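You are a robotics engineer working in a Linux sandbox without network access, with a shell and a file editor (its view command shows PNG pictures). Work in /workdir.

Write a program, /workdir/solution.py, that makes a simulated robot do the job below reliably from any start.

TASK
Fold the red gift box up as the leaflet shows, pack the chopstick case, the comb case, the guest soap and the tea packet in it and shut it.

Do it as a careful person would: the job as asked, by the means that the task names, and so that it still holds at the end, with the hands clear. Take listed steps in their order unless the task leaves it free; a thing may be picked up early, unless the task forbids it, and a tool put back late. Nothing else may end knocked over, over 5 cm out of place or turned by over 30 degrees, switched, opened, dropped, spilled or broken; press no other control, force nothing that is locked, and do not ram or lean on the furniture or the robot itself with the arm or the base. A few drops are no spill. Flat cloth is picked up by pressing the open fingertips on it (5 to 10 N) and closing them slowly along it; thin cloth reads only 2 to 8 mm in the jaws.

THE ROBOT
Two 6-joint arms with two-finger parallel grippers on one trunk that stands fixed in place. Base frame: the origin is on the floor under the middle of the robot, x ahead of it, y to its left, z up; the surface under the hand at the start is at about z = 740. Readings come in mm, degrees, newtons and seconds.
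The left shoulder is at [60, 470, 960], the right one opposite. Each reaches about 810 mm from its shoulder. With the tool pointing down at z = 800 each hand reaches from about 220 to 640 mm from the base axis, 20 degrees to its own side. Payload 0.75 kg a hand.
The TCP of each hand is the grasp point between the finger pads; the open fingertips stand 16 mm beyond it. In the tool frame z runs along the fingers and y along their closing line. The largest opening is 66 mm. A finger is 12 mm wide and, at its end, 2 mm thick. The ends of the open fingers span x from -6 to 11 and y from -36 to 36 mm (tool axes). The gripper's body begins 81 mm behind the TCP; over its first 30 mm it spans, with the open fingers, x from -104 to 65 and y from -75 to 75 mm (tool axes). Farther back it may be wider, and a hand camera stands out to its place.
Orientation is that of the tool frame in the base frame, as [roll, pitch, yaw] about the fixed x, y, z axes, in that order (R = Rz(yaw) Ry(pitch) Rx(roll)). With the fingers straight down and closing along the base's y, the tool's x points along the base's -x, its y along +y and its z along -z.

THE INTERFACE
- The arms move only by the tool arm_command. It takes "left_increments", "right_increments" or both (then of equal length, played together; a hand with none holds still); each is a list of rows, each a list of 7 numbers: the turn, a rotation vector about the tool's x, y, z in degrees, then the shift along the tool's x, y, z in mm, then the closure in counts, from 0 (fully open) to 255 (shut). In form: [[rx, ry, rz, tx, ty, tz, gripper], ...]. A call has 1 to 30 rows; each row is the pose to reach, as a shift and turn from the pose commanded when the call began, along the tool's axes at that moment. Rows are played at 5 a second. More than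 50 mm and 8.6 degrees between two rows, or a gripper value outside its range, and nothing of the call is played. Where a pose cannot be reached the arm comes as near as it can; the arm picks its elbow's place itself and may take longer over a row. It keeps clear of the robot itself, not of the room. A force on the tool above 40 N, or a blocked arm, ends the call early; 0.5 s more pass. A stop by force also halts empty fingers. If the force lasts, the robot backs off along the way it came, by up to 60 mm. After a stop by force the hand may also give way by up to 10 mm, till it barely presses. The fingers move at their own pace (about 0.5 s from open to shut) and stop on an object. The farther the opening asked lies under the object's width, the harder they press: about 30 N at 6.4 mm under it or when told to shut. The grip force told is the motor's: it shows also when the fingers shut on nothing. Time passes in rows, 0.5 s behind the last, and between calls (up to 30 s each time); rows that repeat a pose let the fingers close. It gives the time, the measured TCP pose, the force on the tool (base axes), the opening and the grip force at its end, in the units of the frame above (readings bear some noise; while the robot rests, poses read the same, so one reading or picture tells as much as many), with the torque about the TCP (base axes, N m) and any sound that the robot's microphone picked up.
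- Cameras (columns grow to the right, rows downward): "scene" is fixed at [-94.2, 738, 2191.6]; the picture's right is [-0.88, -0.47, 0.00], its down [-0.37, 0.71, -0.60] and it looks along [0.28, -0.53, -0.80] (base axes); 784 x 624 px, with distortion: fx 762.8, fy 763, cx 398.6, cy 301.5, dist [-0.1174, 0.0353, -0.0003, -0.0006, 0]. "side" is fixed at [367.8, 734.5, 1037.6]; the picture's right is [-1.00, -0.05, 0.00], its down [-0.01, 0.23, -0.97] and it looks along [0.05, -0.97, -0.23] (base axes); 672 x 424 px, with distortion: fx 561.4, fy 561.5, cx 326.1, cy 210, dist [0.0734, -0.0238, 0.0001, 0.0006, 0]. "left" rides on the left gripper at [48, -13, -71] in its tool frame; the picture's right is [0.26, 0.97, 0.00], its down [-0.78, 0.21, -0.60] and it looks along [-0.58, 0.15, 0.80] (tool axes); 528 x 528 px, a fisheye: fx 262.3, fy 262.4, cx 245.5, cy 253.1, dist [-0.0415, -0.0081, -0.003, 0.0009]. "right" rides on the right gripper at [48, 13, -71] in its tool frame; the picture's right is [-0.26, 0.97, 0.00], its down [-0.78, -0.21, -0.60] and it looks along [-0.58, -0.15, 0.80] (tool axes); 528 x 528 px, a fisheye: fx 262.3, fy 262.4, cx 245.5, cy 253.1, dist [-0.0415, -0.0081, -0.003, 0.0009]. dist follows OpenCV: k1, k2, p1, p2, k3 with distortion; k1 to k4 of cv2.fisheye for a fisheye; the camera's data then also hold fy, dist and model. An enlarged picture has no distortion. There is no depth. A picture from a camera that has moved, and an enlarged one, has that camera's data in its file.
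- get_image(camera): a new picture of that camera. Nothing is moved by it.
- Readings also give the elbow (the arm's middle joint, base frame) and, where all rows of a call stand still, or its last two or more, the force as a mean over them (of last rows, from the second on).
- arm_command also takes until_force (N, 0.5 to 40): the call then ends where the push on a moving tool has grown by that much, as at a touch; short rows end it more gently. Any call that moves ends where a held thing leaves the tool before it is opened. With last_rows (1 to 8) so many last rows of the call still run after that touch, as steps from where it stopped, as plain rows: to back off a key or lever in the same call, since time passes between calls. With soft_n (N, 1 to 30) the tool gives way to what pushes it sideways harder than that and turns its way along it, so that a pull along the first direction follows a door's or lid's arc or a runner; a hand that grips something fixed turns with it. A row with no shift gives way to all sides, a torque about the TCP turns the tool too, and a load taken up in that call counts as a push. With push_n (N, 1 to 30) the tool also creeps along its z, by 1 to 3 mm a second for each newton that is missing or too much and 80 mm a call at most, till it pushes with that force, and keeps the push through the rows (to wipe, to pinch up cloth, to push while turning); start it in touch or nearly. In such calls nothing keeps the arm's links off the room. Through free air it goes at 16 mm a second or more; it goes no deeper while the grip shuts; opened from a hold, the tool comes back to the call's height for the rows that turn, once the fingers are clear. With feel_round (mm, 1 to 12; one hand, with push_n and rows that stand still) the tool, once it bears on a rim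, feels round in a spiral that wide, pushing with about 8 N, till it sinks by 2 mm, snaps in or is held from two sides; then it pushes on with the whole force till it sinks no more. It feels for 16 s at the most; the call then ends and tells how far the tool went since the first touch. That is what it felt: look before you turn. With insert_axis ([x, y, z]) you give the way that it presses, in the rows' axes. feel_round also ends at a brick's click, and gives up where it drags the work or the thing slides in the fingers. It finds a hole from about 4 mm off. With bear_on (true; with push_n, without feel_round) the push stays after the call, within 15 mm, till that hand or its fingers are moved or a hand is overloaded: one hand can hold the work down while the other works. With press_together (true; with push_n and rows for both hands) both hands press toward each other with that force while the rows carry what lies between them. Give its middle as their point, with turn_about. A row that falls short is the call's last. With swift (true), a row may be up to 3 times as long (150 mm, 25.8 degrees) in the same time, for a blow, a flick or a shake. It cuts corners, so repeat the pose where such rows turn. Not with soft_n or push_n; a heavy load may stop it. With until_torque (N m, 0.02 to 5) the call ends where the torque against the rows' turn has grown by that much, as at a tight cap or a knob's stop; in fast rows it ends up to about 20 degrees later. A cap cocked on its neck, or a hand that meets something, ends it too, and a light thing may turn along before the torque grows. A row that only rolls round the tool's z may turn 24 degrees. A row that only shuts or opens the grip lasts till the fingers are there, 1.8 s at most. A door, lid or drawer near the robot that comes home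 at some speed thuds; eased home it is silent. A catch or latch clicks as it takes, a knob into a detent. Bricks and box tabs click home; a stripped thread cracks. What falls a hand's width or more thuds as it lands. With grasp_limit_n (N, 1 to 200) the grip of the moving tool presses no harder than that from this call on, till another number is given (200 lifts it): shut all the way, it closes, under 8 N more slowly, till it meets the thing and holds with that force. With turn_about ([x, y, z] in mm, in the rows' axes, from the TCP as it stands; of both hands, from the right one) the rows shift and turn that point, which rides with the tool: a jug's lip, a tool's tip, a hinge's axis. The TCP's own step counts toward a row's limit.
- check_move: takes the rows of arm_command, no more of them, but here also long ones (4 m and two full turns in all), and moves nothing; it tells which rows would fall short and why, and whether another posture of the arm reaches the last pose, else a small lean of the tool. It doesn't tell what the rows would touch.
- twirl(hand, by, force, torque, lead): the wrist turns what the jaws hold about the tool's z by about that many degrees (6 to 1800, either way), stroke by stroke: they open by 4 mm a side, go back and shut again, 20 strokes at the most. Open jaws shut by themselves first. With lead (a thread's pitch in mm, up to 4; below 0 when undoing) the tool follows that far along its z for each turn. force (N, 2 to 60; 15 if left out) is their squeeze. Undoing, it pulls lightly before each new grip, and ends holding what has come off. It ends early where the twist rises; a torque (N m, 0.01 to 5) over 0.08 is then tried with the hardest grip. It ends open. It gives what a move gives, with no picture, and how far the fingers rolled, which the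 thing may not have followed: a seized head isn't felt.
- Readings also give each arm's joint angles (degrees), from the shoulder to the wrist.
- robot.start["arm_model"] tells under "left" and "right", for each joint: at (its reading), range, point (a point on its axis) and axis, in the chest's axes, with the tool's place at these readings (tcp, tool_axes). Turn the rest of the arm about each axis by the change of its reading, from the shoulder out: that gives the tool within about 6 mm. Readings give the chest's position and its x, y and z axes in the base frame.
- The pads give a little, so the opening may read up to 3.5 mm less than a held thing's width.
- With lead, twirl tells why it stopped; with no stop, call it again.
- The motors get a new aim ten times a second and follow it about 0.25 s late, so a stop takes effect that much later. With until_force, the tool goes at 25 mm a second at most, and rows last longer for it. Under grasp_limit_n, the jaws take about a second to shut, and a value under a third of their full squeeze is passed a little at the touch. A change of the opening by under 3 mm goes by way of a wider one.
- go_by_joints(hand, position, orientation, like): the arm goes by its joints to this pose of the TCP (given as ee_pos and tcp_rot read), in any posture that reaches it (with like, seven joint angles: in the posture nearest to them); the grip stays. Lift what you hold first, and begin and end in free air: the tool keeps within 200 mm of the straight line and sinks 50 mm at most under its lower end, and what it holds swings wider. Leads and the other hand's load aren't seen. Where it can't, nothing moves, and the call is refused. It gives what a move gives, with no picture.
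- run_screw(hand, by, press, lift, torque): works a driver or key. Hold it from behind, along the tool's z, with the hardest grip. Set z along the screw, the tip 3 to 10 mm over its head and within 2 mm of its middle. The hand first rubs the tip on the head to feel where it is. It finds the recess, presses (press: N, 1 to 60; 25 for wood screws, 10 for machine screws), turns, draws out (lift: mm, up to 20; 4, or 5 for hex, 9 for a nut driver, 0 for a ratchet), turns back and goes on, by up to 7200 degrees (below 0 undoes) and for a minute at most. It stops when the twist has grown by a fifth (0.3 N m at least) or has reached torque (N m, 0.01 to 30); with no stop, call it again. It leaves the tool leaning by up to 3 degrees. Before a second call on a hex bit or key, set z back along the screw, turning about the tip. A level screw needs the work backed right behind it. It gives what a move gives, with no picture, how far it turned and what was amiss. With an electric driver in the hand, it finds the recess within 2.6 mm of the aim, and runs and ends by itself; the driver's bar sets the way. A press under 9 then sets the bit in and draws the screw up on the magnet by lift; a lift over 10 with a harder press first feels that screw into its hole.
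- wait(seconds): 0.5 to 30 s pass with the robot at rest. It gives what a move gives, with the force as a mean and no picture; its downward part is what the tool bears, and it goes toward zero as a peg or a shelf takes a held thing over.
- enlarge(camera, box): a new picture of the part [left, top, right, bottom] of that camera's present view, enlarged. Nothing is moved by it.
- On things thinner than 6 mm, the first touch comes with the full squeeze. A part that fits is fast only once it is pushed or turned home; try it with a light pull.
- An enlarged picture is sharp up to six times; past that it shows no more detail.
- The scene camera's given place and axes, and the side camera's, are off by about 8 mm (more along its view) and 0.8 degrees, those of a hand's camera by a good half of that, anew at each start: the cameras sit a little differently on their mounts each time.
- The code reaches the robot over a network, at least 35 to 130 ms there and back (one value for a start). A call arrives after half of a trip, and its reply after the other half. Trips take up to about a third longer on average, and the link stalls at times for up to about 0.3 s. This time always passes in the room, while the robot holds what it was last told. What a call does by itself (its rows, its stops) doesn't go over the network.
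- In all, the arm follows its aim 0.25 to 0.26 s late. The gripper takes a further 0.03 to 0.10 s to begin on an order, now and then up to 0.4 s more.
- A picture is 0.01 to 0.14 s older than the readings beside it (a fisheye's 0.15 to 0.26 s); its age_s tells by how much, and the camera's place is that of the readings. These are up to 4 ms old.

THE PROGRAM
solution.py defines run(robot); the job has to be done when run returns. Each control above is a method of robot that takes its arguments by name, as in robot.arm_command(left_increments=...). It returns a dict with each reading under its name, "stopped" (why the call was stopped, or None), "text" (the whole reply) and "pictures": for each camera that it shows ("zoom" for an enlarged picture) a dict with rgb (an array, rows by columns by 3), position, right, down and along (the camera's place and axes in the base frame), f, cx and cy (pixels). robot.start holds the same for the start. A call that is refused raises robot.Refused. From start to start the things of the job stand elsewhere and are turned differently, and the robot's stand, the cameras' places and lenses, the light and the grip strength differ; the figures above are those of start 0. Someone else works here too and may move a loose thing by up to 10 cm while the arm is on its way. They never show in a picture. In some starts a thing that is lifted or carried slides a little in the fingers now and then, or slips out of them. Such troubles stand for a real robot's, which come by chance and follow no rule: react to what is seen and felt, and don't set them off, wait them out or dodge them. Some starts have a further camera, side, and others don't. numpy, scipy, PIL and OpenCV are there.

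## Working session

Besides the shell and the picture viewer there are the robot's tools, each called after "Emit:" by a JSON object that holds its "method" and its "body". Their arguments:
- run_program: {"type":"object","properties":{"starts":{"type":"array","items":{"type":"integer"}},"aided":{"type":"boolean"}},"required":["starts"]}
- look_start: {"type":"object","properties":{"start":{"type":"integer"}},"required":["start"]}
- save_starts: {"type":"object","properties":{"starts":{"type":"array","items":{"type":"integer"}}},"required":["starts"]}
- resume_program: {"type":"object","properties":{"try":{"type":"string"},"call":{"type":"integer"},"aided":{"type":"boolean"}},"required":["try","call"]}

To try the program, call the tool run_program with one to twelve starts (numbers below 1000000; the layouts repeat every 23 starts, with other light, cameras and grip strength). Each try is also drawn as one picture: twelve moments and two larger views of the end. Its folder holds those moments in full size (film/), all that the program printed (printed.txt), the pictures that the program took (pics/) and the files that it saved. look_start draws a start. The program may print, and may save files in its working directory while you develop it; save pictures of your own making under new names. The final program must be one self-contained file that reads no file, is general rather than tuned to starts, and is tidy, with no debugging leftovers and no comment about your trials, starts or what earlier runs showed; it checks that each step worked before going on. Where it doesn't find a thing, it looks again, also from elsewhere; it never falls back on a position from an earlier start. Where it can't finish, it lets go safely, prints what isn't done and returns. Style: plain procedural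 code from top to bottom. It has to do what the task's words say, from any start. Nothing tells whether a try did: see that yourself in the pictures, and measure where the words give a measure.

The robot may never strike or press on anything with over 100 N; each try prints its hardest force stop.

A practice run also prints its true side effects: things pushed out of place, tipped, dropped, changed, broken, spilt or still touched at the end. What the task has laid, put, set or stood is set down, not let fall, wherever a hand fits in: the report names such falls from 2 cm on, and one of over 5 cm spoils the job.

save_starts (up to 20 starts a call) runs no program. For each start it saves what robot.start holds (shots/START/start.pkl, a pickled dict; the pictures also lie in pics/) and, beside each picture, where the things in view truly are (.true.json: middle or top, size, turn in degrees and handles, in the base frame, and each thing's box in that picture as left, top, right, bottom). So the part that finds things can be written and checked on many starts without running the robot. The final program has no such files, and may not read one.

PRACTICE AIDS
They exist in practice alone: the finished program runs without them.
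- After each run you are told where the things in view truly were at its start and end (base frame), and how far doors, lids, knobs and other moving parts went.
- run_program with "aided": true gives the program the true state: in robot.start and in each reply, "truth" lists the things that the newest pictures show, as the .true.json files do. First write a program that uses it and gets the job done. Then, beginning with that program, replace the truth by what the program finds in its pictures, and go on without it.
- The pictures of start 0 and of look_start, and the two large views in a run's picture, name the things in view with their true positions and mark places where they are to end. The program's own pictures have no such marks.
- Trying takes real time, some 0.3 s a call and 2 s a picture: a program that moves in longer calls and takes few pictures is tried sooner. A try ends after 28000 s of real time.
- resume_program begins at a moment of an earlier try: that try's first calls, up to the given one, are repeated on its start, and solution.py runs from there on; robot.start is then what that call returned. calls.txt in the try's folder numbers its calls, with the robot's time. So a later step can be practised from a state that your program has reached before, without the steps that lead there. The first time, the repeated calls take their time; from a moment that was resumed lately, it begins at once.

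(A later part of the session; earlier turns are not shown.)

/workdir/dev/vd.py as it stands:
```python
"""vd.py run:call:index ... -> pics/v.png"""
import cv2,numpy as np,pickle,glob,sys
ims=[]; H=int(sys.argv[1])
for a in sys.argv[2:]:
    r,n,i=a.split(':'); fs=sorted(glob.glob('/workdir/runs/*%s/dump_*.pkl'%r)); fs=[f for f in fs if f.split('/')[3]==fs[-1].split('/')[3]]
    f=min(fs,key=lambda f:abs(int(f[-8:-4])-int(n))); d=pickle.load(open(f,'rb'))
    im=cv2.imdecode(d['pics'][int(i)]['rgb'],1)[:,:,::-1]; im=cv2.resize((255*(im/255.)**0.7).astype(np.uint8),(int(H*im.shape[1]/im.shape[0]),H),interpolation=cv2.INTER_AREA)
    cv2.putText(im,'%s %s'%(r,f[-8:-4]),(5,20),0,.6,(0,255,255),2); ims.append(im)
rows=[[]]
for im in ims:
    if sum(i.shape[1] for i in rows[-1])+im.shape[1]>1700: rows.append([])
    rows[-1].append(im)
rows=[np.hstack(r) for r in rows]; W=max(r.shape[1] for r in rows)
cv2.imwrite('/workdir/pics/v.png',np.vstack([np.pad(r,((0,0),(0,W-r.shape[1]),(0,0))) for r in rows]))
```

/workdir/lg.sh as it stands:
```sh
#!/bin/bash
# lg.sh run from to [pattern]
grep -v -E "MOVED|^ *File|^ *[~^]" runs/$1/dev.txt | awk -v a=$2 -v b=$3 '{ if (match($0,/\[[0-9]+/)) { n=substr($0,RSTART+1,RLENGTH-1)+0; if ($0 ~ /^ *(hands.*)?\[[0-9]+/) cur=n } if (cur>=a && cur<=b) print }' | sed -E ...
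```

View /workdir/pics/v.png

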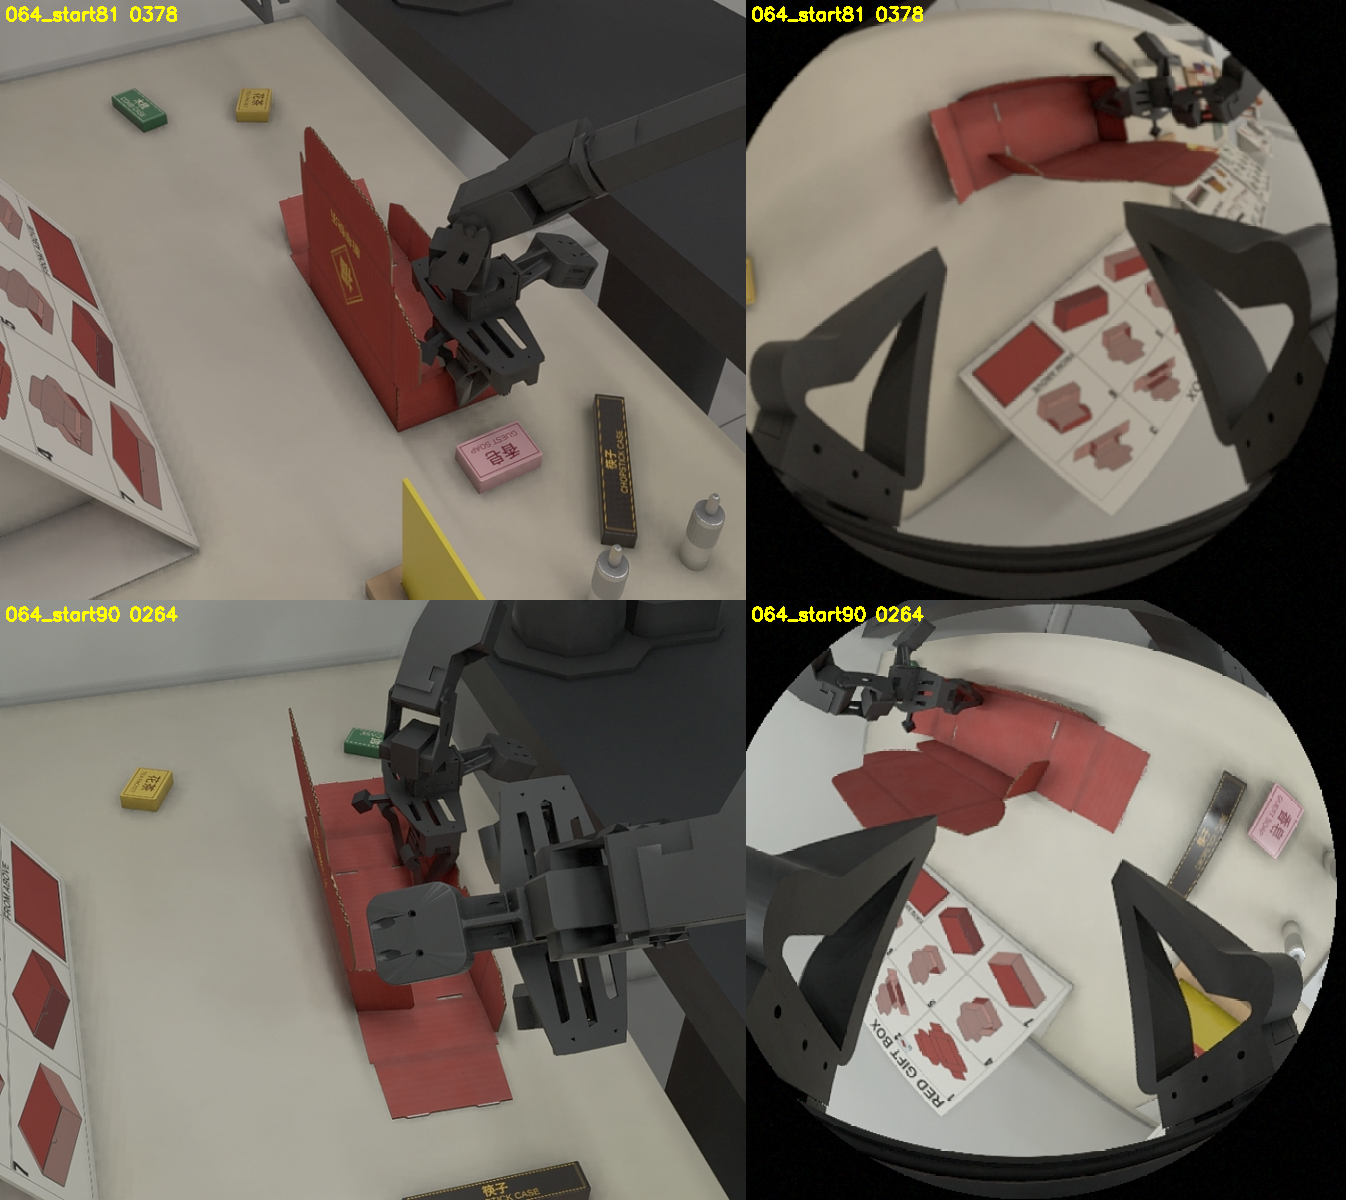

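```bash
cd /workdir && grep CHECKPOINT runs/064_start86/dev.txt | tr '\n' ' '; head -4 runs/064_start86/dev.txt; ./lg.sh 064_start86 100 260 | grep -v find | head -60
```

```text
CHECKPOINT clear_the_way 89 CHECKPOINT place_blank 120 CHECKPOINT raise_right_flap 137   MOVED 1 knurled post [325.0, 345.0, 780.0] 90.0 -> [415.0, 345.0, 780.0] 90.0
  MOVED 2 knurled post [415.0, 345.0, 780.0] 90.0 -> [325.0, 345.0, 780.0] 90.0
  MOVED 2 knurled post [325.0, 345.0, 780.0] 90.0 -> [415.0, 345.0, 780.0] 90.0
  MOVED 3 knurled post [415.0, 345.0, 780.0] 90.0 -> [325.0, 345.0, 780.0] 90.0
 plan guest soap [536. 137.5 128. ] (('left', (0, 0, 0, 0)), array([279., 165., 745.]))
 [110] took [75. 231.1 2.4] F [-5.4 1.3 2.3] [381, -43] -21.0 0 gap 39.1
 [115] down [-170.4 157.2 3.6] F [-4.4 2.4 17.6] [381, -43] -21.0 0 gap 39.1
CHECKPOINT place_blank 120
[124 180s] look right n750/786 [383.8 -41.4 -20.9] err [3.6 0.4 0.1] 
[137 199s] look right n750/774 [370.6 -92.4 0.2] err [3.4 1.4 0.2] 
CHECKPOINT raise_right_flap 137
[144 207s] look right n713/736 [370.7 -92.7 0.2] err [3.5 1.2 0.2] 
 [147] -125 -2 [-1.3 -193.6 2.2] F [-8.3 -6. 13.5] Router=0.0 Rtop=0.7 Rinner=0.0 [368, -95] 0.0 0 gap 66.0
 [148] -115 -1 [-3.2 -186. 2.2] F [6.8 -0. -1.7] Router=0.0 Rtop=0.6 Rinner=0.0 [368, -95] 0.0 0 gap 66.0
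 [149] -115 6 [-4.1 -185.9 7.7] F [3. -3.2 -6.6] Router=2.2 Rtop=1.0 Rinner=0.8 [368, -95] 0.0 0 gap 66.0
 [150] -126 6 [-7.1 -191.6 7.3] F [6.4 3.6 -6.8] Router=0.5 Rtop=1.1 Rinner=0.9 [368, -95] 0.0 0 gap 66.0
 [152] -125 0 [-1.9 -196.8 16.9] F [-9.5 -6.2 16.5] Router=0.5 Rtop=1.1 Rinner=0.9 [368, -95] 0.0 0 gap 65.7
 [153] -113 0 [-3.8 -188.9 17.1] F [7.2 0.7 -5.1] Router=1.1 Rtop=1.1 Rinner=0.9 [368, -95] 0.0 0 gap 65.7
 [154] -113 8 [-5.5 -185.4 21.3] F [0.9 -2.3 -6.1] Router=4.1 Rtop=3.1 Rinner=2.9 [368, -96] 0.0 0 gap 65.7
 [155] -112 18 [-6.7 -181.9 27.9] F [-0.6 -2.8 -7.3] Router=7.4 Rtop=6.0 Rinner=5.6 [368, -96] 0.0 0 gap 65.7
 [156] -109 30 [-6.4 -177.9 35.7] F [-0.1 -2. -6.2] Router=11.1 Rtop=8.4 Rinner=7.9 [368, -96] 0.0 0 gap 65.7
 [157] -103 42 [-6.1 -172.7 45.7] F [-0.4 -2.3 -5.5] Router=15.5 Rtop=10.7 Rinner=10.0 [368, -96] 0.0 0 gap 65.7
 [158] -95 52 [-6. -166.6 55. ] F [-0.7 -1.6 -5.4] Router=18.6 Rtop=13.3 Rinner=12.5 [368, -96] 0.0 0 gap 65.7
 [159] -84 61 [-5.9 -158.1 65.5] F [0.3 -2.5 -5.6] Router=22.1 Rtop=19.2 Rinner=15.9 [368, -96] 0.0 0 gap 60.1
 [160] -70 64 [-6.7 -148.9 65.9] F [-6.1 -6.6 2. ] Router=26.9 Rtop=24.2 Rinner=17.2 [368, -96] 0.0 0 gap 49.8
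 [161] -69 54 [-8.6 -153.3 56.9] F [1.2 0.1 3.8] Router=21.2 Rtop=32.0 Rinner=16.1 [368, -96] 0.0 0 gap 40.3
 [162] -53 52 [-6.9 -139.6 53.9] F [-6.7 -5.7 1.8] Router=31.5 Rtop=32.4 Rinner=15.0 [368, -96] 0.0 0 gap 36.4
 [163] -79 46 [-9. -155.1 49.2] F [7. 4.5 -5.4] Router=25.4 Rtop=22.9 Rinner=10.3 [368, -96] 0.0 0 gap 49.8
 [164] -120 34 [-9.1 -187.3 38.2] F [7. 4.8 -4. ] Router=11.3 Rtop=14.2 Rinner=5.4 [368, -96] 0.0 0 gap 65.8
 [165] -125 70 [-7.7 -193. 75. ] F [-0.3 0.4 -6.1] Router=11.3 Rtop=14.2 Rinner=5.4 [368, -96] 0.0 0 gap 65.8
[169 235s] look right n674/703 [371.2 -93.4 0.1] err [4. 1.4 0.1] Rtop 11/?
NOT DONE raise the right flap
 [172] -125 -2 [-2.4 -194. 2.3] F [-7.8 -6.3 16.2] Router=0.8 Rtop=13.5 Rinner=5.2 [368, -96] 0.0 0 gap 66.0
 [173] -115 -1 [-8.3 -180.5 2.3] F [1.7 0.5 -1.5] Router=2.4 Rtop=13.5 Rinner=5.1 [368, -96] 0.0 0 gap 65.8
 [174] -115 6 [-9.1 -180.5 7.8] F [0. 0.3 -7.3] Router=6.7 Rtop=13.5 Rinner=5.1 [368, -96] 0.0 0 gap 65.8
 [175] -126 6 [-7. -192.6 7.6] F [6.1 4.3 -5.8] Router=6.4 Rtop=13.5 Rinner=5.1 [368, -96] 0.0 0 gap 65.8
 [177] -125 0 [-2.3 -197.2 17. ] F [-8.7 -5.4 13.5] Router=6.6 Rtop=13.5 Rinner=5.1 [368, -96] 0.0 0 gap 65.8
 [178] -113 0 [-6.7 -182.7 17.2] F [5.5 1.4 -3.1] Router=6.6 Rtop=13.5 Rinner=5.1 [368, -96] 0.0 0 gap 65.7
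 [179] -113 8 [-7. -181.9 22.2] F [0.1 -0.7 -5.5] Router=6.6 Rtop=13.5 Rinner=5.1 [368, -96] 0.0 0 gap 65.7
 [180] -112 18 [-6.4 -179. 28. ] F [-2. -1.4 -6.2] Router=6.6 Rtop=13.5 Rinner=5.1 [368, -96] 0.0 0 gap 65.7
 [181] -109 30 [-6.8 -176. 35.6] F [-0.4 -1. -6.6] Router=10.8 Rtop=13.8 Rinner=5.1 [368, -96] 0.0 0 gap 65.7
 [182] -103 42 [-7.7 -170.8 45.5] F [-0.3 -0.7 -6.5] Router=16.0 Rtop=15.7 Rinner=5.9 [368, -96] 0.0 0 gap 65.7
 [183] -95 52 [-7.3 -164.8 54.5] F [-1.4 -0.6 -8. ] Router=19.9 Rtop=17.6 Rinner=7.0 [368, -96] 0.0 0 gap 65.7
 [184] -84 61 [-6.6 -156.2 64.9] F [2.1 0.4 -5.6] Router=23.5 Rtop=23.2 Rinner=10.2 [368, -96] 0.0 0 gap 59.9
 [185] -70 64 [-6.6 -148.6 65.8] F [-6.3 -5.3 2.1] Router=26.7 Rtop=28.0 Rinner=13.1 [368, -96] 0.0 0 gap 50.0
 [186] -69 54 [-8. -151.9 56.5] F [2.1 -0.1 3.8] Router=24.6 Rtop=29.5 Rinner=14.0 [368, -96] 0.0 0 gap 40.5
 [187] -53 52 [-6.8 -138.9 54.6] F [-5.2 -5.4 1.2] Router=33.0 Rtop=30.8 Rinner=13.9 [368, -96] 0.0 0 gap 35.8
 [188] -79 46 [-9.9 -153.9 49.8] F [6.9 5. -4.1] Router=26.0 Rtop=22.6 Rinner=10.0 [368, -96] 0.0 0 gap 50.5
 [189] -120 34 [-9.1 -187. 39.5] F [7.1 4.9 -4.1] Router=12.0 Rtop=14.4 Rinner=5.4 [368, -96] 0.0 0 gap 65.9
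 [190] -125 70 [-7.2 -192.4 74.9] F [-1.1 0.4 -6.2] Router=12.0 Rtop=14.4 Rinner=5.4 [368, -96] 0.0 0 gap 65.9
[194 264s] look right n676/705 [371.4 -93.8 0.1] err [4.2 1.1 0.1] Rtop 11/?
NOT DONE raise the right flap
 [197] -125 -2 [-1.8 -194.2 2.3] F [-9.3 -6.1 13.2] Router=0.9 Rtop=13.8 Rinner=5.3 [368, -96] 0.0 0 gap 65.9
 [198] -115 -1 [-4.8 -184.9 2.6] F [4.5 -2.1 0.5] Router=2.3 Rtop=13.8 Rinner=5.1 [368, -96] 0.0 0 gap 65.9
 [199] -115 6 [-5.9 -178.9 9.7] F [3.5 2.2 -6.2] Router=7.2 Rtop=13.8 Rinner=5.1 [368, -96] 0.0 0 gap 65.9
 [200] -126 6 [-9.4 -193.2 8.8] F [6.4 3.4 -5.1] Router=7.2 Rtop=13.8 Rinner=5.1 [368, -96] 0.0 0 gap 65.9
 [202] -125 0 [-2.9 -197.9 17. ] F [-9.9 -5.6 13.2] Router=7.2 Rtop=13.8 Rinner=5.1 [368, -96] 0.0 0 gap 65.8
 [203] -113 0 [-8.2 -183.3 17.2] F [5.1 1.1 -3. ] Router=7.2 Rtop=13.8 Rinner=5.1 [368, -96] 0.0 0 gap 66.0
 [204] -113 8 [-7.7 -182.7 21.6] F [-0.5 -0.3 -6. ] Router=7.2 Rtop=13.8 Rinner=5.1 [368, -96] 0.0 0 gap 66.0
 [205] -112 18 [-6.5 -179.3 27.6] F [-1.4 -0.6 -5.4] Router=7.2 Rtop=13.8 Rinner=5.1 [368, -96] 0.0 0 gap 66.0
 [206] -109 30 [-7.3 -176.3 35.9] F [-1.1 -1.1 -6.4] Router=10.7 Rtop=14.0 Rinner=5.1 [368, -96] 0.0 0 gap 66.0
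 [207] -103 42 [-6.8 -171.6 45.4] F [-0.1 -0.4 -5.9] Router=14.7 Rtop=16.5 Rinner=6.3 [368, -96] 0.0 0 gap 66.0
 [208] -95 52 [-6.7 -164.9 55.1] F [-0.5 -1.4 -6.7] Router=18.2 Rtop=19.7 Rinner=8.1 [368, -96] 0.0 0 gap 66.0
 [209] -84 61 [-6.7 -156.3 63.8] F [0.1 -0.7 -6.1] Router=22.8 Rtop=23.5 Rinner=10.3 [368, -96] 0.0 0 gap 60.3
```

```bash
cd /workdir && sed -n '/CHECKPOINT fold_tuck/,$p' runs/064_start89/dev.txt | grep -v follow | sed -E 's/\.0,/,/g; s/ +/ /g' | cut -c1-230
```

```text
CHECKPOINT fold_tuck 587
[596 1100s] look left n598/717 [350.1 -27.8 -0.9] err [ 0.9 -2.1 0.3] back 86/86
 [600] tuck over [ 40.6 71.7 158.5] F [-4.6 2.9 3.5] tuck=110.3 lid=0.9 back=85.5? [347, -29, 741.0] -1.0 0 gap 1.1
[607 1122s] look left n606/731 [350.7 -28.5 -1.1] err [ 0.4 -1.8 0.1] back 86/85 tuck 51/51
CHECKPOINT fold_left_wing 607
 [623] out [ 26.6 165.5 142.3] F [ 6.4 -4.5 -5.9] Lwing=88.7 lid=-1.9? back=85.5 [345, -29, 741.0] -1.0 0 gap 0.0
[627 1159s] look left n634/752 [349.1 -28.5 -0.2] err [ 0.9 -1.7 1. ] back 86/86 Lwing 88/?
CHECKPOINT fold_right_wing 627
[640 1186s] look right n802/931 [349. -28.6 -0.2] err [ 0.7 -1.9 0.9] back 86/86
 [656] out [ 27.3 -164.1 142.5] F [ 7. 1.8 -5.6] Rwing=87.3 lid=-2.2? back=85.5 [345, -30, 741.0] -1.0 0 gap 0.0
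[660 1221s] look right n785/890 [349.1 -29.5 -0.6] err [ 0.8 -1.8 0.5] back 86/86 Rwing 88/?
CHECKPOINT close_box 660
 MOVED 664 knurled post [415, 345, 780.0] 90.0 -> [325, 345, 780.0] 90.0
 MOVED 664 knurled post [325, 345, 780.0] 90.0 -> [415, 345, 780.0] 90.0
 MOVED 665 knurled post [415, 345, 780.0] 90.0 -> [325, 345, 780.0] 90.0
 MOVED 665 knurled post [325, 345, 780.0] 90.0 -> [415, 345, 780.0] 90.0
 MOVED 666 knurled post [415, 345, 780.0] 90.0 -> [325, 345, 780.0] 90.0
 MOVED 666 knurled post [325, 345, 780.0] 90.0 -> [415, 345, 780.0] 90.0
 MOVED 667 knurled post [415, 345, 780.0] 90.0 -> [325, 345, 780.0] 90.0
 MOVED 667 knurled post [325, 345, 780.0] 90.0 -> [415, 345, 780.0] 90.0
 MOVED 668 knurled post [415, 345, 780.0] 90.0 -> [325, 345, 780.0] 90.0
 MOVED 668 knurled post [325, 345, 780.0] 90.0 -> [415, 345, 780.0] 90.0
[668 1236s] look left n610/728 [349. -29.6 -0.5] err [ 0.7 -1.9 0.7] back 86/? Lbackear 81/90
 [671] steer 94 46 [ 61.1 8.2 164.7] F [16.1 -9.5 -4.8] lid=0.1 tuck=51.4 Lwing=88.6 Rwing=87.3 back=85.5 front=85.1? [345, -30, 741.0] -1.0 0 gap 63.5
 [672] steer 82 58 [ 36.1 10.6 154.4] F [12.8 -7.9 -2.7] lid=12.5 tuck=65.8 Lwing=88.6 Rwing=87.3 back=85.5 front=85.1? [345, -30, 741.0] -1.0 0 gap 63.8
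 [673] steer 74 74 [ 22.2 10.4 145.2] F [11.3 -8.6 -0.8] lid=17.6 tuck=81.7 Lwing=88.6 Rwing=87.3 back=85.9 front=85.1? [345, -30, 741.0] -1.0 0 gap 65.2
 [674] steer 66 88 [ 10.6 8.1 134.6] F [ 7.3 -7.1 -0.1] lid=25.1 tuck=94.8 Lwing=88.6 Rwing=87.3 back=86.4 front=85.1 [344, -30, 741.0] -1.0 0 gap 58.2
 [675] steer 60 98 [ 3. 7.5 125.6] F [ 8.6 -8.9 -0.1] lid=28.2 tuck=106.7 Lwing=88.6 Rwing=87.3 back=86.9 front=85.1 [340, -29, 741.0] -1.0 0 gap 54.3
 [678] backed [66.2 -5. 35.6] F [-5.1 -4. 3.2] [340, -29, 741.0] -1.0 0 gap 40.4
 BOXMOVED 679 steer 50 [340, -29, 741.0] -1.0 -> [333, -29, 741.0] -1.0 0
 MOVED 679 chopstick case [327, -33, 768.0] -91.0 -> [323, -32, 768.0] -91.0
 MOVED 679 comb case [341, -30, 750.0] -1.0 -> [337, -29, 750.0] -1.0
 MOVED 679 guest soap [340, 24, 751.0] -2.0 -> [336, 25, 751.0] -2.0
 MOVED 679 tea packet [338, -82, 751.0] 179.0 -> [333, -81, 751.0] 179.0
 [679] steer 50 105 [ -6.3 8.1 114. ] F [ 7.1 -10.8 -0.9] lid=31.7 tuck=122.5 Lwing=88.6 Rwing=87.2 back=88.0 front=85.1 [333, -29, 741.0] -1.0 0 gap 47.5
 [680] steer 40 107 [-10.3 8.1 102. ] F [-4.1 7.4 2.2] lid=30.6 tuck=127.0 Lwing=88.6 Rwing=87.2 back=89.3 front=85.1 [329, -28, 741.0] -1.0 0 gap 50.5
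 [681] steer 30 107 [-14. 8.9 88.5] F [-0.2 2.5 5.6] lid=33.8 tuck=129.3 Lwing=88.6 Rwing=87.2 back=91.4 front=85.1 [325, -28, 741.0] 0.0 0 gap 48.2
 BOXMOVED 682 steer 18 [325, -28, 741.0] 0.0 -> [318, -28, 741.0] 0.0 0
 MOVED 682 chopstick case [318, -32, 768.0] -91.0 -> [312, -32, 768.0] -90.0
 MOVED 682 comb case [331, -29, 750.0] 0.0 -> [325, -28, 750.0] 0.0
 MOVED 682 guest soap [329, 25, 751.0] -2.0 -> [323, 26, 751.0] -2.0
 MOVED 682 tea packet [328, -81, 751.0] -180.0 -> [322, -81, 751.0] -180.0
 [682] steer 18 105 [-17.3 9.4 74.4] F [0.7 0.6 5.6] lid=39.6 tuck=129.9 Lwing=88.6 Rwing=87.3 back=91.4 front=85.1 [318, -28, 741.0] 0.0 0 gap 47.7
[686 1264s] entered | ([318, -28, 741.0], 0, 0) back=91 front=85 Lbackear=90? Lfrontear=90? Linner=90 Louter=90? Ltop=91 Lwing=89 lid=37 Rbackear=90 Rfrontear=90? Rinner=89? Router=90? Rtop=91 Rwing=87 tuck=118
 BOXMOVED 687 press [318, -28, 741.0] 0.0 -> [305, -29, 741.0] -1.0 0
 MOVED 687 chopstick case [312, -32, 768.0] -90.0 -> [300, -34, 768.0] -91.0
 MOVED 687 comb case [325, -28, 750.0] 0.0 -> [312, -30, 750.0] -1.0
 MOVED 687 guest soap [323, 26, 751.0] -2.0 -> [312, 24, 751.0] -3.0
 MOVED 687 tea packet [322, -81, 751.0] -180.0 -> [309, -83, 751.0] 179.0
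 [687] press 13 [-25.3 6.7 75.8] F [-0.5 6.2 8.6] lid=23.9 tuck=98.6 Lwing=88.6 Rwing=87.3 back=91.4 front=85.1 [305, -29, 741.0] -1.0 0 gap 59.2
 BOXMOVED 688 press [305, -29, 741.0] -1.0 -> [298, -28, 741.0] -4.0 0
 MOVED 688 chopstick case [300, -34, 768.0] -91.0 -> [293, -32, 768.0] -94.0
 MOVED 688 comb case [312, -30, 750.0] -1.0 -> [305, -29, 750.0] -4.0
 MOVED 688 guest soap [312, 24, 751.0] -3.0 -> [307, 25, 751.0] -5.0
 MOVED 688 tea packet [309, -83, 751.0] 179.0 -> [300, -81, 751.0] 177.0
 [688] press 7 [-31.3 7.3 74.8] F [-2.1 6.6 10.2] lid=20.0 tuck=107.4 Lwing=88.6 Rwing=87.3 back=91.4 front=85.1 [298, -28, 741.0] -4.0 0 gap 66.2
 [689] press -1 [-29. 5. 80.3] F [-3.7 9.8 19.3] lid=12.8 tuck=107.1 Lwing=88.6 Rwing=87.3 back=91.3 front=85.1 [298, -28, 741.0] -4.0 0 gap 66.2
[694 1291s] pressed | ([298, -29, 741.0], -4, 0) back=91 front=85 Lbackear=90 Lfrontear=90? Linner=90 Louter=90? Ltop=90 Lwing=88 lid=13 Rbackear=90? Rfrontear=90? Rinner=89? Router=90? Rtop=91 Rwing=87 tuck=107
 BOXMOVED 695 press [298, -29, 741.0] -4.0 -> [287, -25, 741.0] -2.0 0
 MOVED 695 chopstick case [292, -33, 769.0] -94.0 -> [282, -29, 768.0] -92.0
 MOVED 695 comb case [305, -30, 750.0] -4.0 -> [294, -26, 750.0] -3.0
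 MOVED 695 guest soap [307, 24, 751.0] -5.0 -> [295, 28, 751.0] -4.0
 MOVED 695 tea packet [300, -82, 751.0] 177.0 -> [290, -78, 751.0] 178.0
[700 1300s] look right n575/812 [297.3 -24.7 1. ] err [ 7. -2. 3.1] back 92/91 lid 103/8 tuck 85/65
 BOXMOVED 702 press [287, -25, 741.0] -2.0 -> [317, 0, 741.0] -3.0 0
 MOVED 702 chopstick case [282, -29, 768.0] -92.0 -> [311, -4, 768.0] -93.0
 MOVED 702 comb case [294, -26, 750.0] -3.0 -> [324, -1, 750.0] -3.0
 MOVED 702 guest soap [295, 28, 751.0] -4.0 -> [325, 53, 751.0] -5.0
 MOVED 702 tea packet [290, -78, 751.0] 178.0 -> [319, -53, 751.0] 178.0
 MOVED 702 knurled post [415, 345, 780.0] 90.0 -> [325, 345, 780.0] 90.0
 MOVED 702 knurled post [325, 345, 780.0] 90.0 -> [415, 345, 780.0] 90.0
 MOVED 703 knurled post [415, 345, 780.0] 90.0 -> [325, 345, 780.0] 90.0
 MOVED 703 knurled post [325, 345, 780.0] 90.0 -> [415, 345, 780.0] 90.0
 MOVED 704 knurled post [415, 345, 780.0] 90.0 -> [325, 345, 780.0] 90.0
 MOVED 704 knurled post [325, 345, 780.0] 90.0 -> [415, 345, 780.0] 90.0
 MOVED 705 knurled post [415, 345, 780.0] 90.0 -> [325, 345, 780.0] 90.0
 MOVED 705 knurled post [325, 345, 780.0] 90.0 -> [415, 345, 780.0] 90.0
[705 1328s] look left n505/604 [320.9 0.4 -2.4] err [ 0.6 -1.9 0.7] back 88/? lid 91/? tuck 85/63 Lfrontear 82/90
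```

```bash
cd /workdir && for r in 064_start85 064_start91 061_start70 061_start72 061_start74 061_start76 061_start80; do echo == $r; sed -n '/CHECKPOINT close_box/,$p' runs/$r/dev.txt | grep -E "steer [0-9]|press -?[0-9]|look" | grep -v MOVED | sed -E 's/\.0,/,/g; s/ +/ /g; s/, 741.0\]/]/; s/front=[0-9.?]+//; s/wing//g' | cut -c1-150; done; python3 dev/vd.py 560 064_start89:686:0 064_start89:686:1 064_start89:700:0 064_start89:700:1 064_start89:705:0 064_start89:705:1
```

```text
== 064_start85
[608 1084s] look left n902/1032 [347. -41.3 -0.8] err [6.9 3.1 0.8] back 86/?
 [611] steer 93 46 [ 57. 9. 164.4] F [ 18.5 -12.2 -5.4] lid=2.1 tuck=49.2 L=90.6 R=88.9 back=86.1  [344, -40] -1.0 0 gap 63.8
 [612] steer 82 58 [ 35.4 10.3 154.6] F [15.5 -9.5 -3.2] lid=12.6 tuck=65.0 L=90.6 R=88.9 back=86.1  [344, -40] -1.0 0 gap 63.9
 [613] steer 74 74 [ 20.1 10.9 144.7] F [ 6.9 -4.9 -1.9] lid=18.9 tuck=82.4 L=90.6 R=88.9 back=86.3  [343, -40] 0.0 0 gap 61.0
 [614] steer 66 88 [ 9.1 8.6 133.8] F [ 10.5 -10.1 -0.1] lid=26.0 tuck=94.8 L=90.6 R=88.9 back=86.5  [343, -40] 0.0 0 gap 58.6
 [615] steer 60 98 [ 0.4 8.1 123.5] F [10.1 -9.4 -1. ] lid=32.2 tuck=103.8 L=90.6 R=88.9 back=87.1  [341, -40] 0.0 0 gap 54.7
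 [619] steer 50 105 [ -8.2 7.7 111.5] F [ 7.3 -10.7 0.5] lid=41.1 tuck=112.1 L=90.6 R=88.9 back=87.2  [340, -40] 0.0 0 gap 50.2
 [620] steer 40 107 [-15.4 8. 100.1] F [-3.6 5.5 3.5] lid=49.7 tuck=112.4 L=90.6 R=88.9 back=87.2  [340, -40] 0.0 0 gap 50.3
 [621] steer 30 107 [-21. 7.7 86.4] F [-1.8 3.4 5.1] lid=59.9 tuck=112.5 L=90.6 R=88.9 back=87.2  [341, -40] 0.0 0 gap 50.6
 [622] steer 18 105 [-24.8 8.2 70. ] F [ 0.5 -2.3 5.8] lid=72.0 tuck=112.5 L=90.6 R=88.9 back=87.2  [341, -40] 0.0 0 gap 50.7
 [627] press 13 [-33.3 10.1 67.7] F [-4.2 9.3 3.1] lid=79.0 tuck=93.8 L=90.6 R=88.9 back=87.2  [341, -38] 0.0 0 gap 58.0
 [628] press 7 [-39.1 11. 64.4] F [-6.7 10.8 1.3] lid=87.4 tuck=89.9 L=90.6 R=88.9? back=87.2  [340, -38] 0.0 0 gap 65.9
 [629] press -1 [-39.5 10.5 60.9] F [-6.2 11.6 2.9] lid=94.9 tuck=84.2 L=90.6 R=88.9? back=87.3  [340, -38] 0.0 0 gap 65.9
[640 1145s] look right n716/907 [343.2 -39.6 -0.1] err [7.1 2.9 0.5] back 88/87 lid 89/95 tuck 76/84
[645 1172s] look left n826/1007 [342.2 -39.6 -0.4] err [6.1 2.8 0.2] back 87/? lid 89/?
== 064_start91
[645 1118s] look left n888/1053 [346.5 -29.5 -0.3] err [ 4.2 -0.5 0.3] back 88/?
 [648] steer 92 46 [ 54.6 9. 165.1] F [ 18.9 -10.6 -5.7] lid=1.8 tuck=51.5 L=93.0 R=88.2 back=87.0  [348, -33] -1.0 0 gap 63.9
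 [649] steer 82 58 [ 34.4 11.5 154.4] F [14.9 -8.8 -3.4] lid=11.3 tuck=64.6 L=93.0 R=88.2 back=87.0  [348, -33] -1.0 0 gap 63.4
 [650] steer 74 74 [ 19.8 11.3 144.6] F [ 6.8 -3.8 0.9] lid=17.6 tuck=80.7 L=93.0 R=88.2 back=87.1  [347, -33] -1.0 0 gap 65.2
 [651] steer 66 88 [ 7.1 9.2 132.5] F [11.2 -9.7 -0.9] lid=24.4 tuck=95.9 L=93.0 R=88.2 back=88.5  [345, -33] -1.0 0 gap 57.9
 [652] steer 60 98 [ -0. 8.4 124.6] F [ 9.9 -9.8 -0.5] lid=30.2 tuck=103.0 L=93.0 R=88.2 back=88.6  [345, -33] -1.0 0 gap 54.5
 [656] steer 50 105 [ -9.1 7.4 112.7] F [ 9. -12.1 -0.1] lid=39.4 tuck=109.6 L=93.0 R=88.2 back=88.9  [345, -33] -1.0 0 gap 50.2
 [657] steer 40 107 [-15.5 7.3 100.7] F [-7.2 10.1 2. ] lid=47.8 tuck=111.5 L=93.0 R=88.2 back=88.9  [345, -33] -1.0 0 gap 50.3
 [658] steer 30 107 [-21.7 7.1 86.4] F [ 1.2 -2.9 5. ] lid=58.7 tuck=111.8 L=93.0 R=88.2 back=88.9  [345, -33] 0.0 0 gap 50.3
 [659] steer 18 105 [-27.3 8.1 67.7] F [-0.2 -0.4 4.5] lid=73.2 tuck=109.7 L=93.0 R=88.2 back=88.9  [345, -33] 0.0 0 gap 50.3
 [664] press 13 [-32.5 8.9 67.3] F [-4. 9.8 2.3] lid=77.9 tuck=95.8 L=93.0 R=88.2 back=88.9  [346, -33] -1.0 0 gap 57.9
 [665] press 7 [-39. 10. 64.2] F [-6. 9.8 1.8] lid=85.8 tuck=91.9 L=93.0 R=88.3 back=88.9  [345, -32] 0.0 0 gap 66.3
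 [666] press -1 [-40. 9.7 60.9] F [-6.2 11.6 2.8] lid=93.2 tuck=86.1 L=93.0 R=88.5 back=88.9  [345, -32] 0.0 0 gap 66.3
[677 1180s] look right n826/1006 [344.5 -28.6 -0.1] err [ 5.2 0.4 -0.5] back 89/89 lid 90/93 tuck 78/86
[682 1207s] look left n850/1047 [344.4 -28.6 -0.2] err [ 5.1 0.4 -0.5] back 89/? lid 90/?
== 061_start70
[596 1108s] look left n936/1070 [348.8 -30.1 -0.8] err [ 3.6 -0.3 0.2] back 86/? lid -2/? Lbackear 83/90
 [599] steer 95 46 [ 61.3 8.5 166. ] F [ 17.4 -10.8 -4.9] lid=0.1 tuck=51.2 L=87.2 R=88.0 back=85.5  [344, -29] -1.0 0 gap 66.0
 [600] steer 83 58 [ 38.5 11.3 155.1] F [14.4 -9.8 -3. ] lid=10.4 tuck=63.8 L=87.2 R=88.0 back=85.5  [344, -29] -1.0 0 gap 66.0
 [601] steer 74 74 [ 21.5 10.7 144.9] F [12.6 -9.4 -2. ] lid=17.1 tuck=83.4 L=87.2 R=88.0 back=85.6  [342, -29] 0.0 0 gap 62.3
 [602] steer 66 88 [ 8.2 9.9 133.5] F [10.7 -9.9 -1.5] lid=25.8 tuck=95.4 L=87.2 R=88.0 back=86.0  [340, -29] 0.0 0 gap 58.0
 [603] steer 60 98 [ 2.4 8.5 125.3] F [ 9.1 -8.7 -0.1] lid=31.0 tuck=104.5 L=87.2 R=88.0 back=86.0  [340, -29] 0.0 0 gap 54.7
 [607] steer 50 105 [ -8.8 7.7 112.1] F [ 6.3 -8.9 -0.3] lid=41.4 tuck=111.7 L=87.2 R=88.0 back=86.1  [338, -29] 0.0 0 gap 49.8
 [608] steer 40 107 [-13.5 6.1 101.2] F [-4.6 7.3 2.8] lid=48.7 tuck=115.1 L=87.5 R=88.0 back=86.1  [339, -29] 0.0 0 gap 49.8
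 [609] steer 30 107 [-21.5 7.2 85.5] F [-0.1 -2.2 6.2] lid=61.2 tuck=114.7 L=87.7 R=88.0 back=86.1  [339, -28] 0.0 0 gap 50.0
 [610] steer 18 105 [-26.6 7.4 68. ] F [ 0.1 -2.9 5.8] lid=75.1 tuck=113.0 L=87.8 R=88.1 back=86.1  [339, -28] 0.0 0 gap 50.0
 [615] press 13 [-32.4 7.9 66.1] F [-2.5 7.4 3.1] lid=81.0 tuck=92.5 L=87.9 R=88.2 back=86.3  [338, -28] 0.0 0 gap 57.8
 [616] press 7 [-37.8 8.6 64.6] F [-4.8 8.8 2.6] lid=87.2 tuck=89.6 L=87.9 R=88.2? back=86.3  [337, -27] 1.0 0 gap 66.1
 [617] press -1 [-38.3 8.3 60.9] F [-5. 9.7 4.5] lid=95.9 tuck=83.1 L=88.0 R=88.2? back=86.3  [337, -27] 1.0 0 gap 66.0
[628 1169s] look right n819/977 [341.3 -28.7 0.4] err [ 3. 0.1 -0.6] back 87/86 lid 90/96 tuck 75/83
[633 1196s] look left n899/1049 [341.2 -28.8 0.4] err [ 3. 0. -0.6] back 87/? lid 91/? Lbackear 83/90
== 061_start72
[612 1092s] look left n780/941 [352.9 -23.8 -0.9] err [ 3. -2.6 0.2] back 86/? lid -2/?
 [615] steer 95 46 [ 63. 8.9 167.3] F [18.3 -9.9 -5.7] lid=0.2 tuck=50.7 L=87.7 R=87.6 back=85.3  [355, -22] -1.0 0 gap 64.0
 [616] steer 83 58 [ 39.4 10.9 156.7] F [13.9 -8.9 -3.7] lid=10.4 tuck=59.8 L=87.7 R=87.6 back=85.3  [354, -22] 0.0 0 gap 63.8
 [617] steer 74 74 [ 20.7 11. 145.4] F [10.6 -7.1 -2. ] lid=18.4 tuck=79.0 L=87.7 R=87.6 back=86.2  [354, -22] 0.0 0 gap 60.5
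 [618] steer 66 88 [ 10.1 9. 134.8] F [10.9 -7.5 -0.2] lid=24.1 tuck=91.3 L=87.7 R=87.5 back=86.5  [354, -22] 0.0 0 gap 60.5
 [619] steer 60 98 [ 2.7 8.1 124.8] F [ 9.7 -9.1 -0.1] lid=29.5 tuck=104.5 L=87.7 R=87.5 back=86.8  [351, -22] 0.0 0 gap 53.6
 [623] steer 50 105 [ -7.5 7.6 113. ] F [ 4.5 -6. 0. ] lid=37.3 tuck=113.1 L=87.7 R=87.5 back=87.2  [348, -21] 0.0 0 gap 50.3
 [624] steer 40 107 [-13.5 7.3 99.2] F [-5.3 7.1 2.9] lid=47.4 tuck=116.9 L=87.7 R=87.5 back=87.2  [348, -21] 0.0 0 gap 50.3
 [625] steer 30 107 [-20.1 7.5 87.2] F [ 1.1 -2.1 4.6] lid=57.6 tuck=117.2 L=87.7 R=87.8 back=87.3  [348, -21] 0.0 0 gap 50.3
 [626] steer 18 105 [-25.6 7.2 71.3] F [ 0.3 -2.7 4. ] lid=70.0 tuck=116.5 L=87.8 R=88.1 back=87.3  [348, -21] 0.0 0 gap 50.4
 [631] press 13 [-33.8 9.3 65.7] F [-3.9 6.8 3. ] lid=79.8 tuck=93.5 L=87.9 R=88.1? back=87.3  [348, -20] 0.0 0 gap 58.0
 [632] press 7 [-37.2 9.9 64.6] F [-4. 7.6 3.7] lid=85.9 tuck=90.7 L=87.9 R=88.1? back=87.3  [347, -20] 0.0 0 gap 65.9
 [633] press -1 [-38.3 9.8 61.1] F [-6. 8.5 4. ] lid=94.8 tuck=84.3 L=88.0 R=88.1? back=87.3  [347, -20] 0.0 0 gap 65.9
[644 1153s] look right n791/997 [344.5 -21.8 -0.1] err [ 2.6 -2.6 0.1] back 88/87 lid 88/95 tuck 77/84 Linner 96/88
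[649 1180s] look left n773/992 [344.6 -21.8 -0.1] err [ 2.7 -2.6 0. ] back 88/? lid 88/?
== 061_start74
[598 1076s] look left n841/951 [346.5 -32.5 -0.6] err [5. 0. 0.3] back 86/? lid 0/? Lbackear 83/90
 [601] steer 93 46 [ 56.5 10.1 165. ] F [ 17.7 -10.3 -5.9] lid=2.3 tuck=51.3 L=87.8 R=88.0 back=86.0  [342, -31] -1.0 0 gap 63.6
 [602] steer 81 58 [ 33.4 11.4 153.7] F [14.7 -9.8 -2.5] lid=13.4 tuck=65.0 L=87.8 R=87.9 back=86.0  [342, -31] -1.0 0 gap 64.0
 [603] steer 74 74 [ 21.2 11.2 144.6] F [13.3 -8.9 -2.1] lid=18.3 tuck=82.7 L=87.8 R=87.9 back=86.4  [341, -31] 0.0 0 gap 61.8
 [604] steer 66 88 [ 8.7 10.3 133.4] F [ 8.5 -9.6 -0.1] lid=24.8 tuck=97.0 L=87.8 R=87.9 back=86.9  [338, -31] 0.0 0 gap 57.8
 [605] steer 60 98 [ 2.8 8.6 123.4] F [ 5.2 -5.1 0.1] lid=28.1 tuck=109.8 L=87.8 R=87.9 back=87.1  [336, -31] 0.0 0 gap 54.3
 [609] steer 50 105 [ -6.1 7.8 112.2] F [ 7.4 -9.7 -0.1] lid=34.2 tuck=120.0 L=87.8 R=87.9 back=87.4  [332, -31] 0.0 0 gap 49.7
 [610] steer 40 107 [-13.6 8.4 100.5] F [-6.2 10.3 2.9] lid=44.0 tuck=121.4 L=87.8 R=87.9 back=87.4  [332, -30] 0.0 0 gap 50.2
 [611] steer 30 107 [-19.8 8.1 87.5] F [ 1.3 -1.5 6.7] lid=54.6 tuck=121.8 L=87.8 R=87.9 back=87.4  [332, -30] 0.0 0 gap 50.2
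 [612] steer 18 105 [-25.5 7.6 70.1] F [-0.3 -1.3 6.5] lid=70.0 tuck=120.4 L=87.8 R=88.1 back=87.4  [332, -30] 0.0 0 gap 50.2
 [617] press 13 [-32.9 8.1 65.6] F [-3.9 9.5 2.4] lid=78.7 tuck=99.6 L=87.9 R=88.2 back=87.7  [332, -30] 0.0 0 gap 59.0
 [618] press 7 [-37.8 9.2 64.9] F [-5. 9.6 3.2] lid=85.1 tuck=91.9 L=87.9 R=88.2? back=87.7  [330, -29] 0.0 0 gap 66.1
 [619] press -1 [-38.1 9. 61.3] F [-6.4 10.8 5.3] lid=94.4 tuck=84.8 L=88.0 R=88.2? back=87.8  [330, -29] 0.0 0 gap 66.0
[630 1139s] look right n792/911 [335.1 -30.8 -0.1] err [ 5.6 -0.3 -0.2] back 88/88 lid 80/94
[635 1166s] look left n785/934 [335.1 -30.8 -0.1] err [ 5.6 -0.3 -0.1] back 88/? lid 81/?
== 061_start76
[598 1078s] look left n808/922 [341.5 -35.7 -0.4] err [2.2 0.6 0.4] back 87/? lid -2/?
 [601] steer 94 46 [ 59.3 10.7 164.1] F [ 17. -11.3 -5.5] lid=0.1 tuck=51.8 L=87.7 R=92.5 back=86.7  [343, -38] 0.0 0 gap 63.5
 [602] steer 82 58 [ 34.2 11.7 154.3] F [14.1 -8.8 -3.6] lid=12.2 tuck=63.0 L=87.7 R=92.5 back=86.8  [343, -38] 0.0 0 gap 63.6
 [603] steer 74 74 [ 18.9 11.7 143.8] F [ 9.7 -5.6 0. ] lid=17.6 tuck=81.6 L=87.7 R=92.5 back=87.0  [342, -37] 0.0 0 gap 64.9
 [604] steer 66 88 [ 6.5 10.2 132.1] F [10.4 -8.3 -1.3] lid=22.8 tuck=96.9 L=87.7 R=92.5 back=87.9  [338, -37] 0.0 0 gap 61.3
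 [605] steer 60 98 [ 1. 9.2 124.3] F [ 10.1 -10. -0.3] lid=26.4 tuck=108.5 L=87.7 R=92.5 back=88.4  [336, -37] 0.0 0 gap 54.4
 [609] steer 50 105 [ -8.1 9.4 111.2] F [ 4.1 -5.2 -0.2] lid=33.1 tuck=120.4 L=87.7 R=92.5 back=89.0  [333, -37] 0.0 0 gap 50.3
 [610] steer 40 107 [ -9.9 8.5 101.9] F [-6.3 10.2 3.5] lid=35.5 tuck=127.5 L=87.7 R=92.5 back=89.4  [331, -37] 1.0 0 gap 48.9
 [611] steer 30 107 [-16.5 8.1 89.8] F [ 1.6 -1.4 7.4] lid=42.7 tuck=128.0 L=87.7 R=92.5 back=90.8  [330, -37] 1.0 0 gap 49.8
 [612] steer 18 105 [-22.7 7.5 72.1] F [ 1.1 -1.3 7.3] lid=59.9 tuck=130.0 L=87.8 R=92.5 back=90.8  [330, -37] 1.0 0 gap 49.8
 [617] press 13 [-31.6 8.1 68.5] F [-3.6 8.4 2.7] lid=69.2 tuck=114.6 L=87.9 R=92.5 back=91.1  [330, -36] 1.0 0 gap 58.7
 [618] press 7 [-38.1 9.4 65.6] F [-5.3 9.3 3.6] lid=79.0 tuck=96.6 L=87.9 R=92.5 back=91.4  [329, -35] 1.0 0 gap 66.4
 [619] press -1 [-39.7 9.2 61.5] F [-6.3 10.4 4.1] lid=90.8 tuck=88.7 L=88.0 R=92.5? back=91.4  [329, -35] 1.0 0 gap 66.4
[630 1140s] look right n778/990 [327.2 -33.6 0.8] err [1.8 0.8 0.6] back 91/91 lid 83/91 tuck 82/89
[635 1167s] look left n805/1031 [327.2 -33.6 0.8] err [1.8 0.7 0.6] back 92/? lid 83/?
== 061_start80
[630 1149s] look left n744/873 [349.1 -30.5 0.4] err [ 3.3 -1. -0.5] back 85/? lid -1/?
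 [633] steer 95 46 [ 62.3 7.6 163.3] F [ 16.2 -10.6 -5.9] lid=0.0 tuck=51.2 L=86.8 R=88.9 back=85.2  [353, -27] 1.0 0 gap 65.9
 [634] steer 83 58 [ 39.2 10.4 152.3] F [13.1 -8.9 -4. ] lid=11.0 tuck=67.8 L=86.8 R=88.9 back=85.2  [353, -27] 1.0 0 gap 65.9
 [635] steer 74 74 [ 20.9 10.1 143.8] F [11.5 -9.8 -1.8] lid=20.1 tuck=81.4 L=86.8 R=88.9 back=85.3  [353, -27] 1.0 0 gap 62.2
 [636] steer 66 88 [ 8.2 8.4 132.6] F [ 9.7 -9.8 -0.9] lid=26.5 tuck=98.9 L=86.8 R=88.8 back=85.7  [346, -27] 2.0 0 gap 58.7
 [637] steer 60 98 [ 0.4 7.2 122.8] F [ 8.1 -9.3 -1.4] lid=31.5 tuck=107.6 L=86.8 R=88.8 back=85.7  [346, -27] 2.0 0 gap 54.6
 [641] steer 50 105 [ -8.9 7.2 110.9] F [ 7.2 -10.4 0.1] lid=41.1 tuck=114.7 L=86.7 R=88.8 back=85.8  [345, -27] 2.0 0 gap 49.7
 [642] steer 40 107 [-13.6 6.9 100.7] F [-4.5 8.4 2.9] lid=47.9 tuck=117.4 L=87.4 R=88.8 back=85.8  [345, -27] 2.0 0 gap 49.9
 [643] steer 30 107 [-20.2 7.6 86.3] F [ 0.4 -2.1 5.1] lid=59.1 tuck=118.2 L=87.7 R=88.8 back=85.9  [345, -27] 2.0 0 gap 50.1
 [644] steer 18 105 [-25.7 7.9 68.7] F [ 0.5 -1.6 3.2] lid=73.7 tuck=116.9 L=87.8 R=88.8 back=85.9  [345, -27] 2.0 0 gap 50.2
 [649] press 13 [-32. 8.5 66.2] F [-3.2 7.9 3.6] lid=80.6 tuck=92.2 L=87.9 R=88.8 back=85.9  [346, -27] 2.0 0 gap 58.4
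 [650] press 7 [-37.2 9.4 65.1] F [-3.2 8.1 3. ] lid=87.0 tuck=89.5 L=87.9 R=88.8? back=85.9  [345, -26] 2.0 0 gap 65.7
 [651] press -1 [-37.5 9.4 60.9] F [-4.6 8.9 3.7] lid=96.2 tuck=82.7 L=88.0 R=88.8? back=85.9  [345, -26] 2.0 0 gap 65.6
[662 1208s] look right n791/981 [341.1 -29.5 1.5] err [ 3.3 0. -0.4] back 86/86 lid 89/96 Linner 96/89
[667 1235s] look left n673/865 [341.2 -29.4 1.4] err [ 3.4 0.1 -0.5] back 86/? lid 89/? Lbackear 81/90
```

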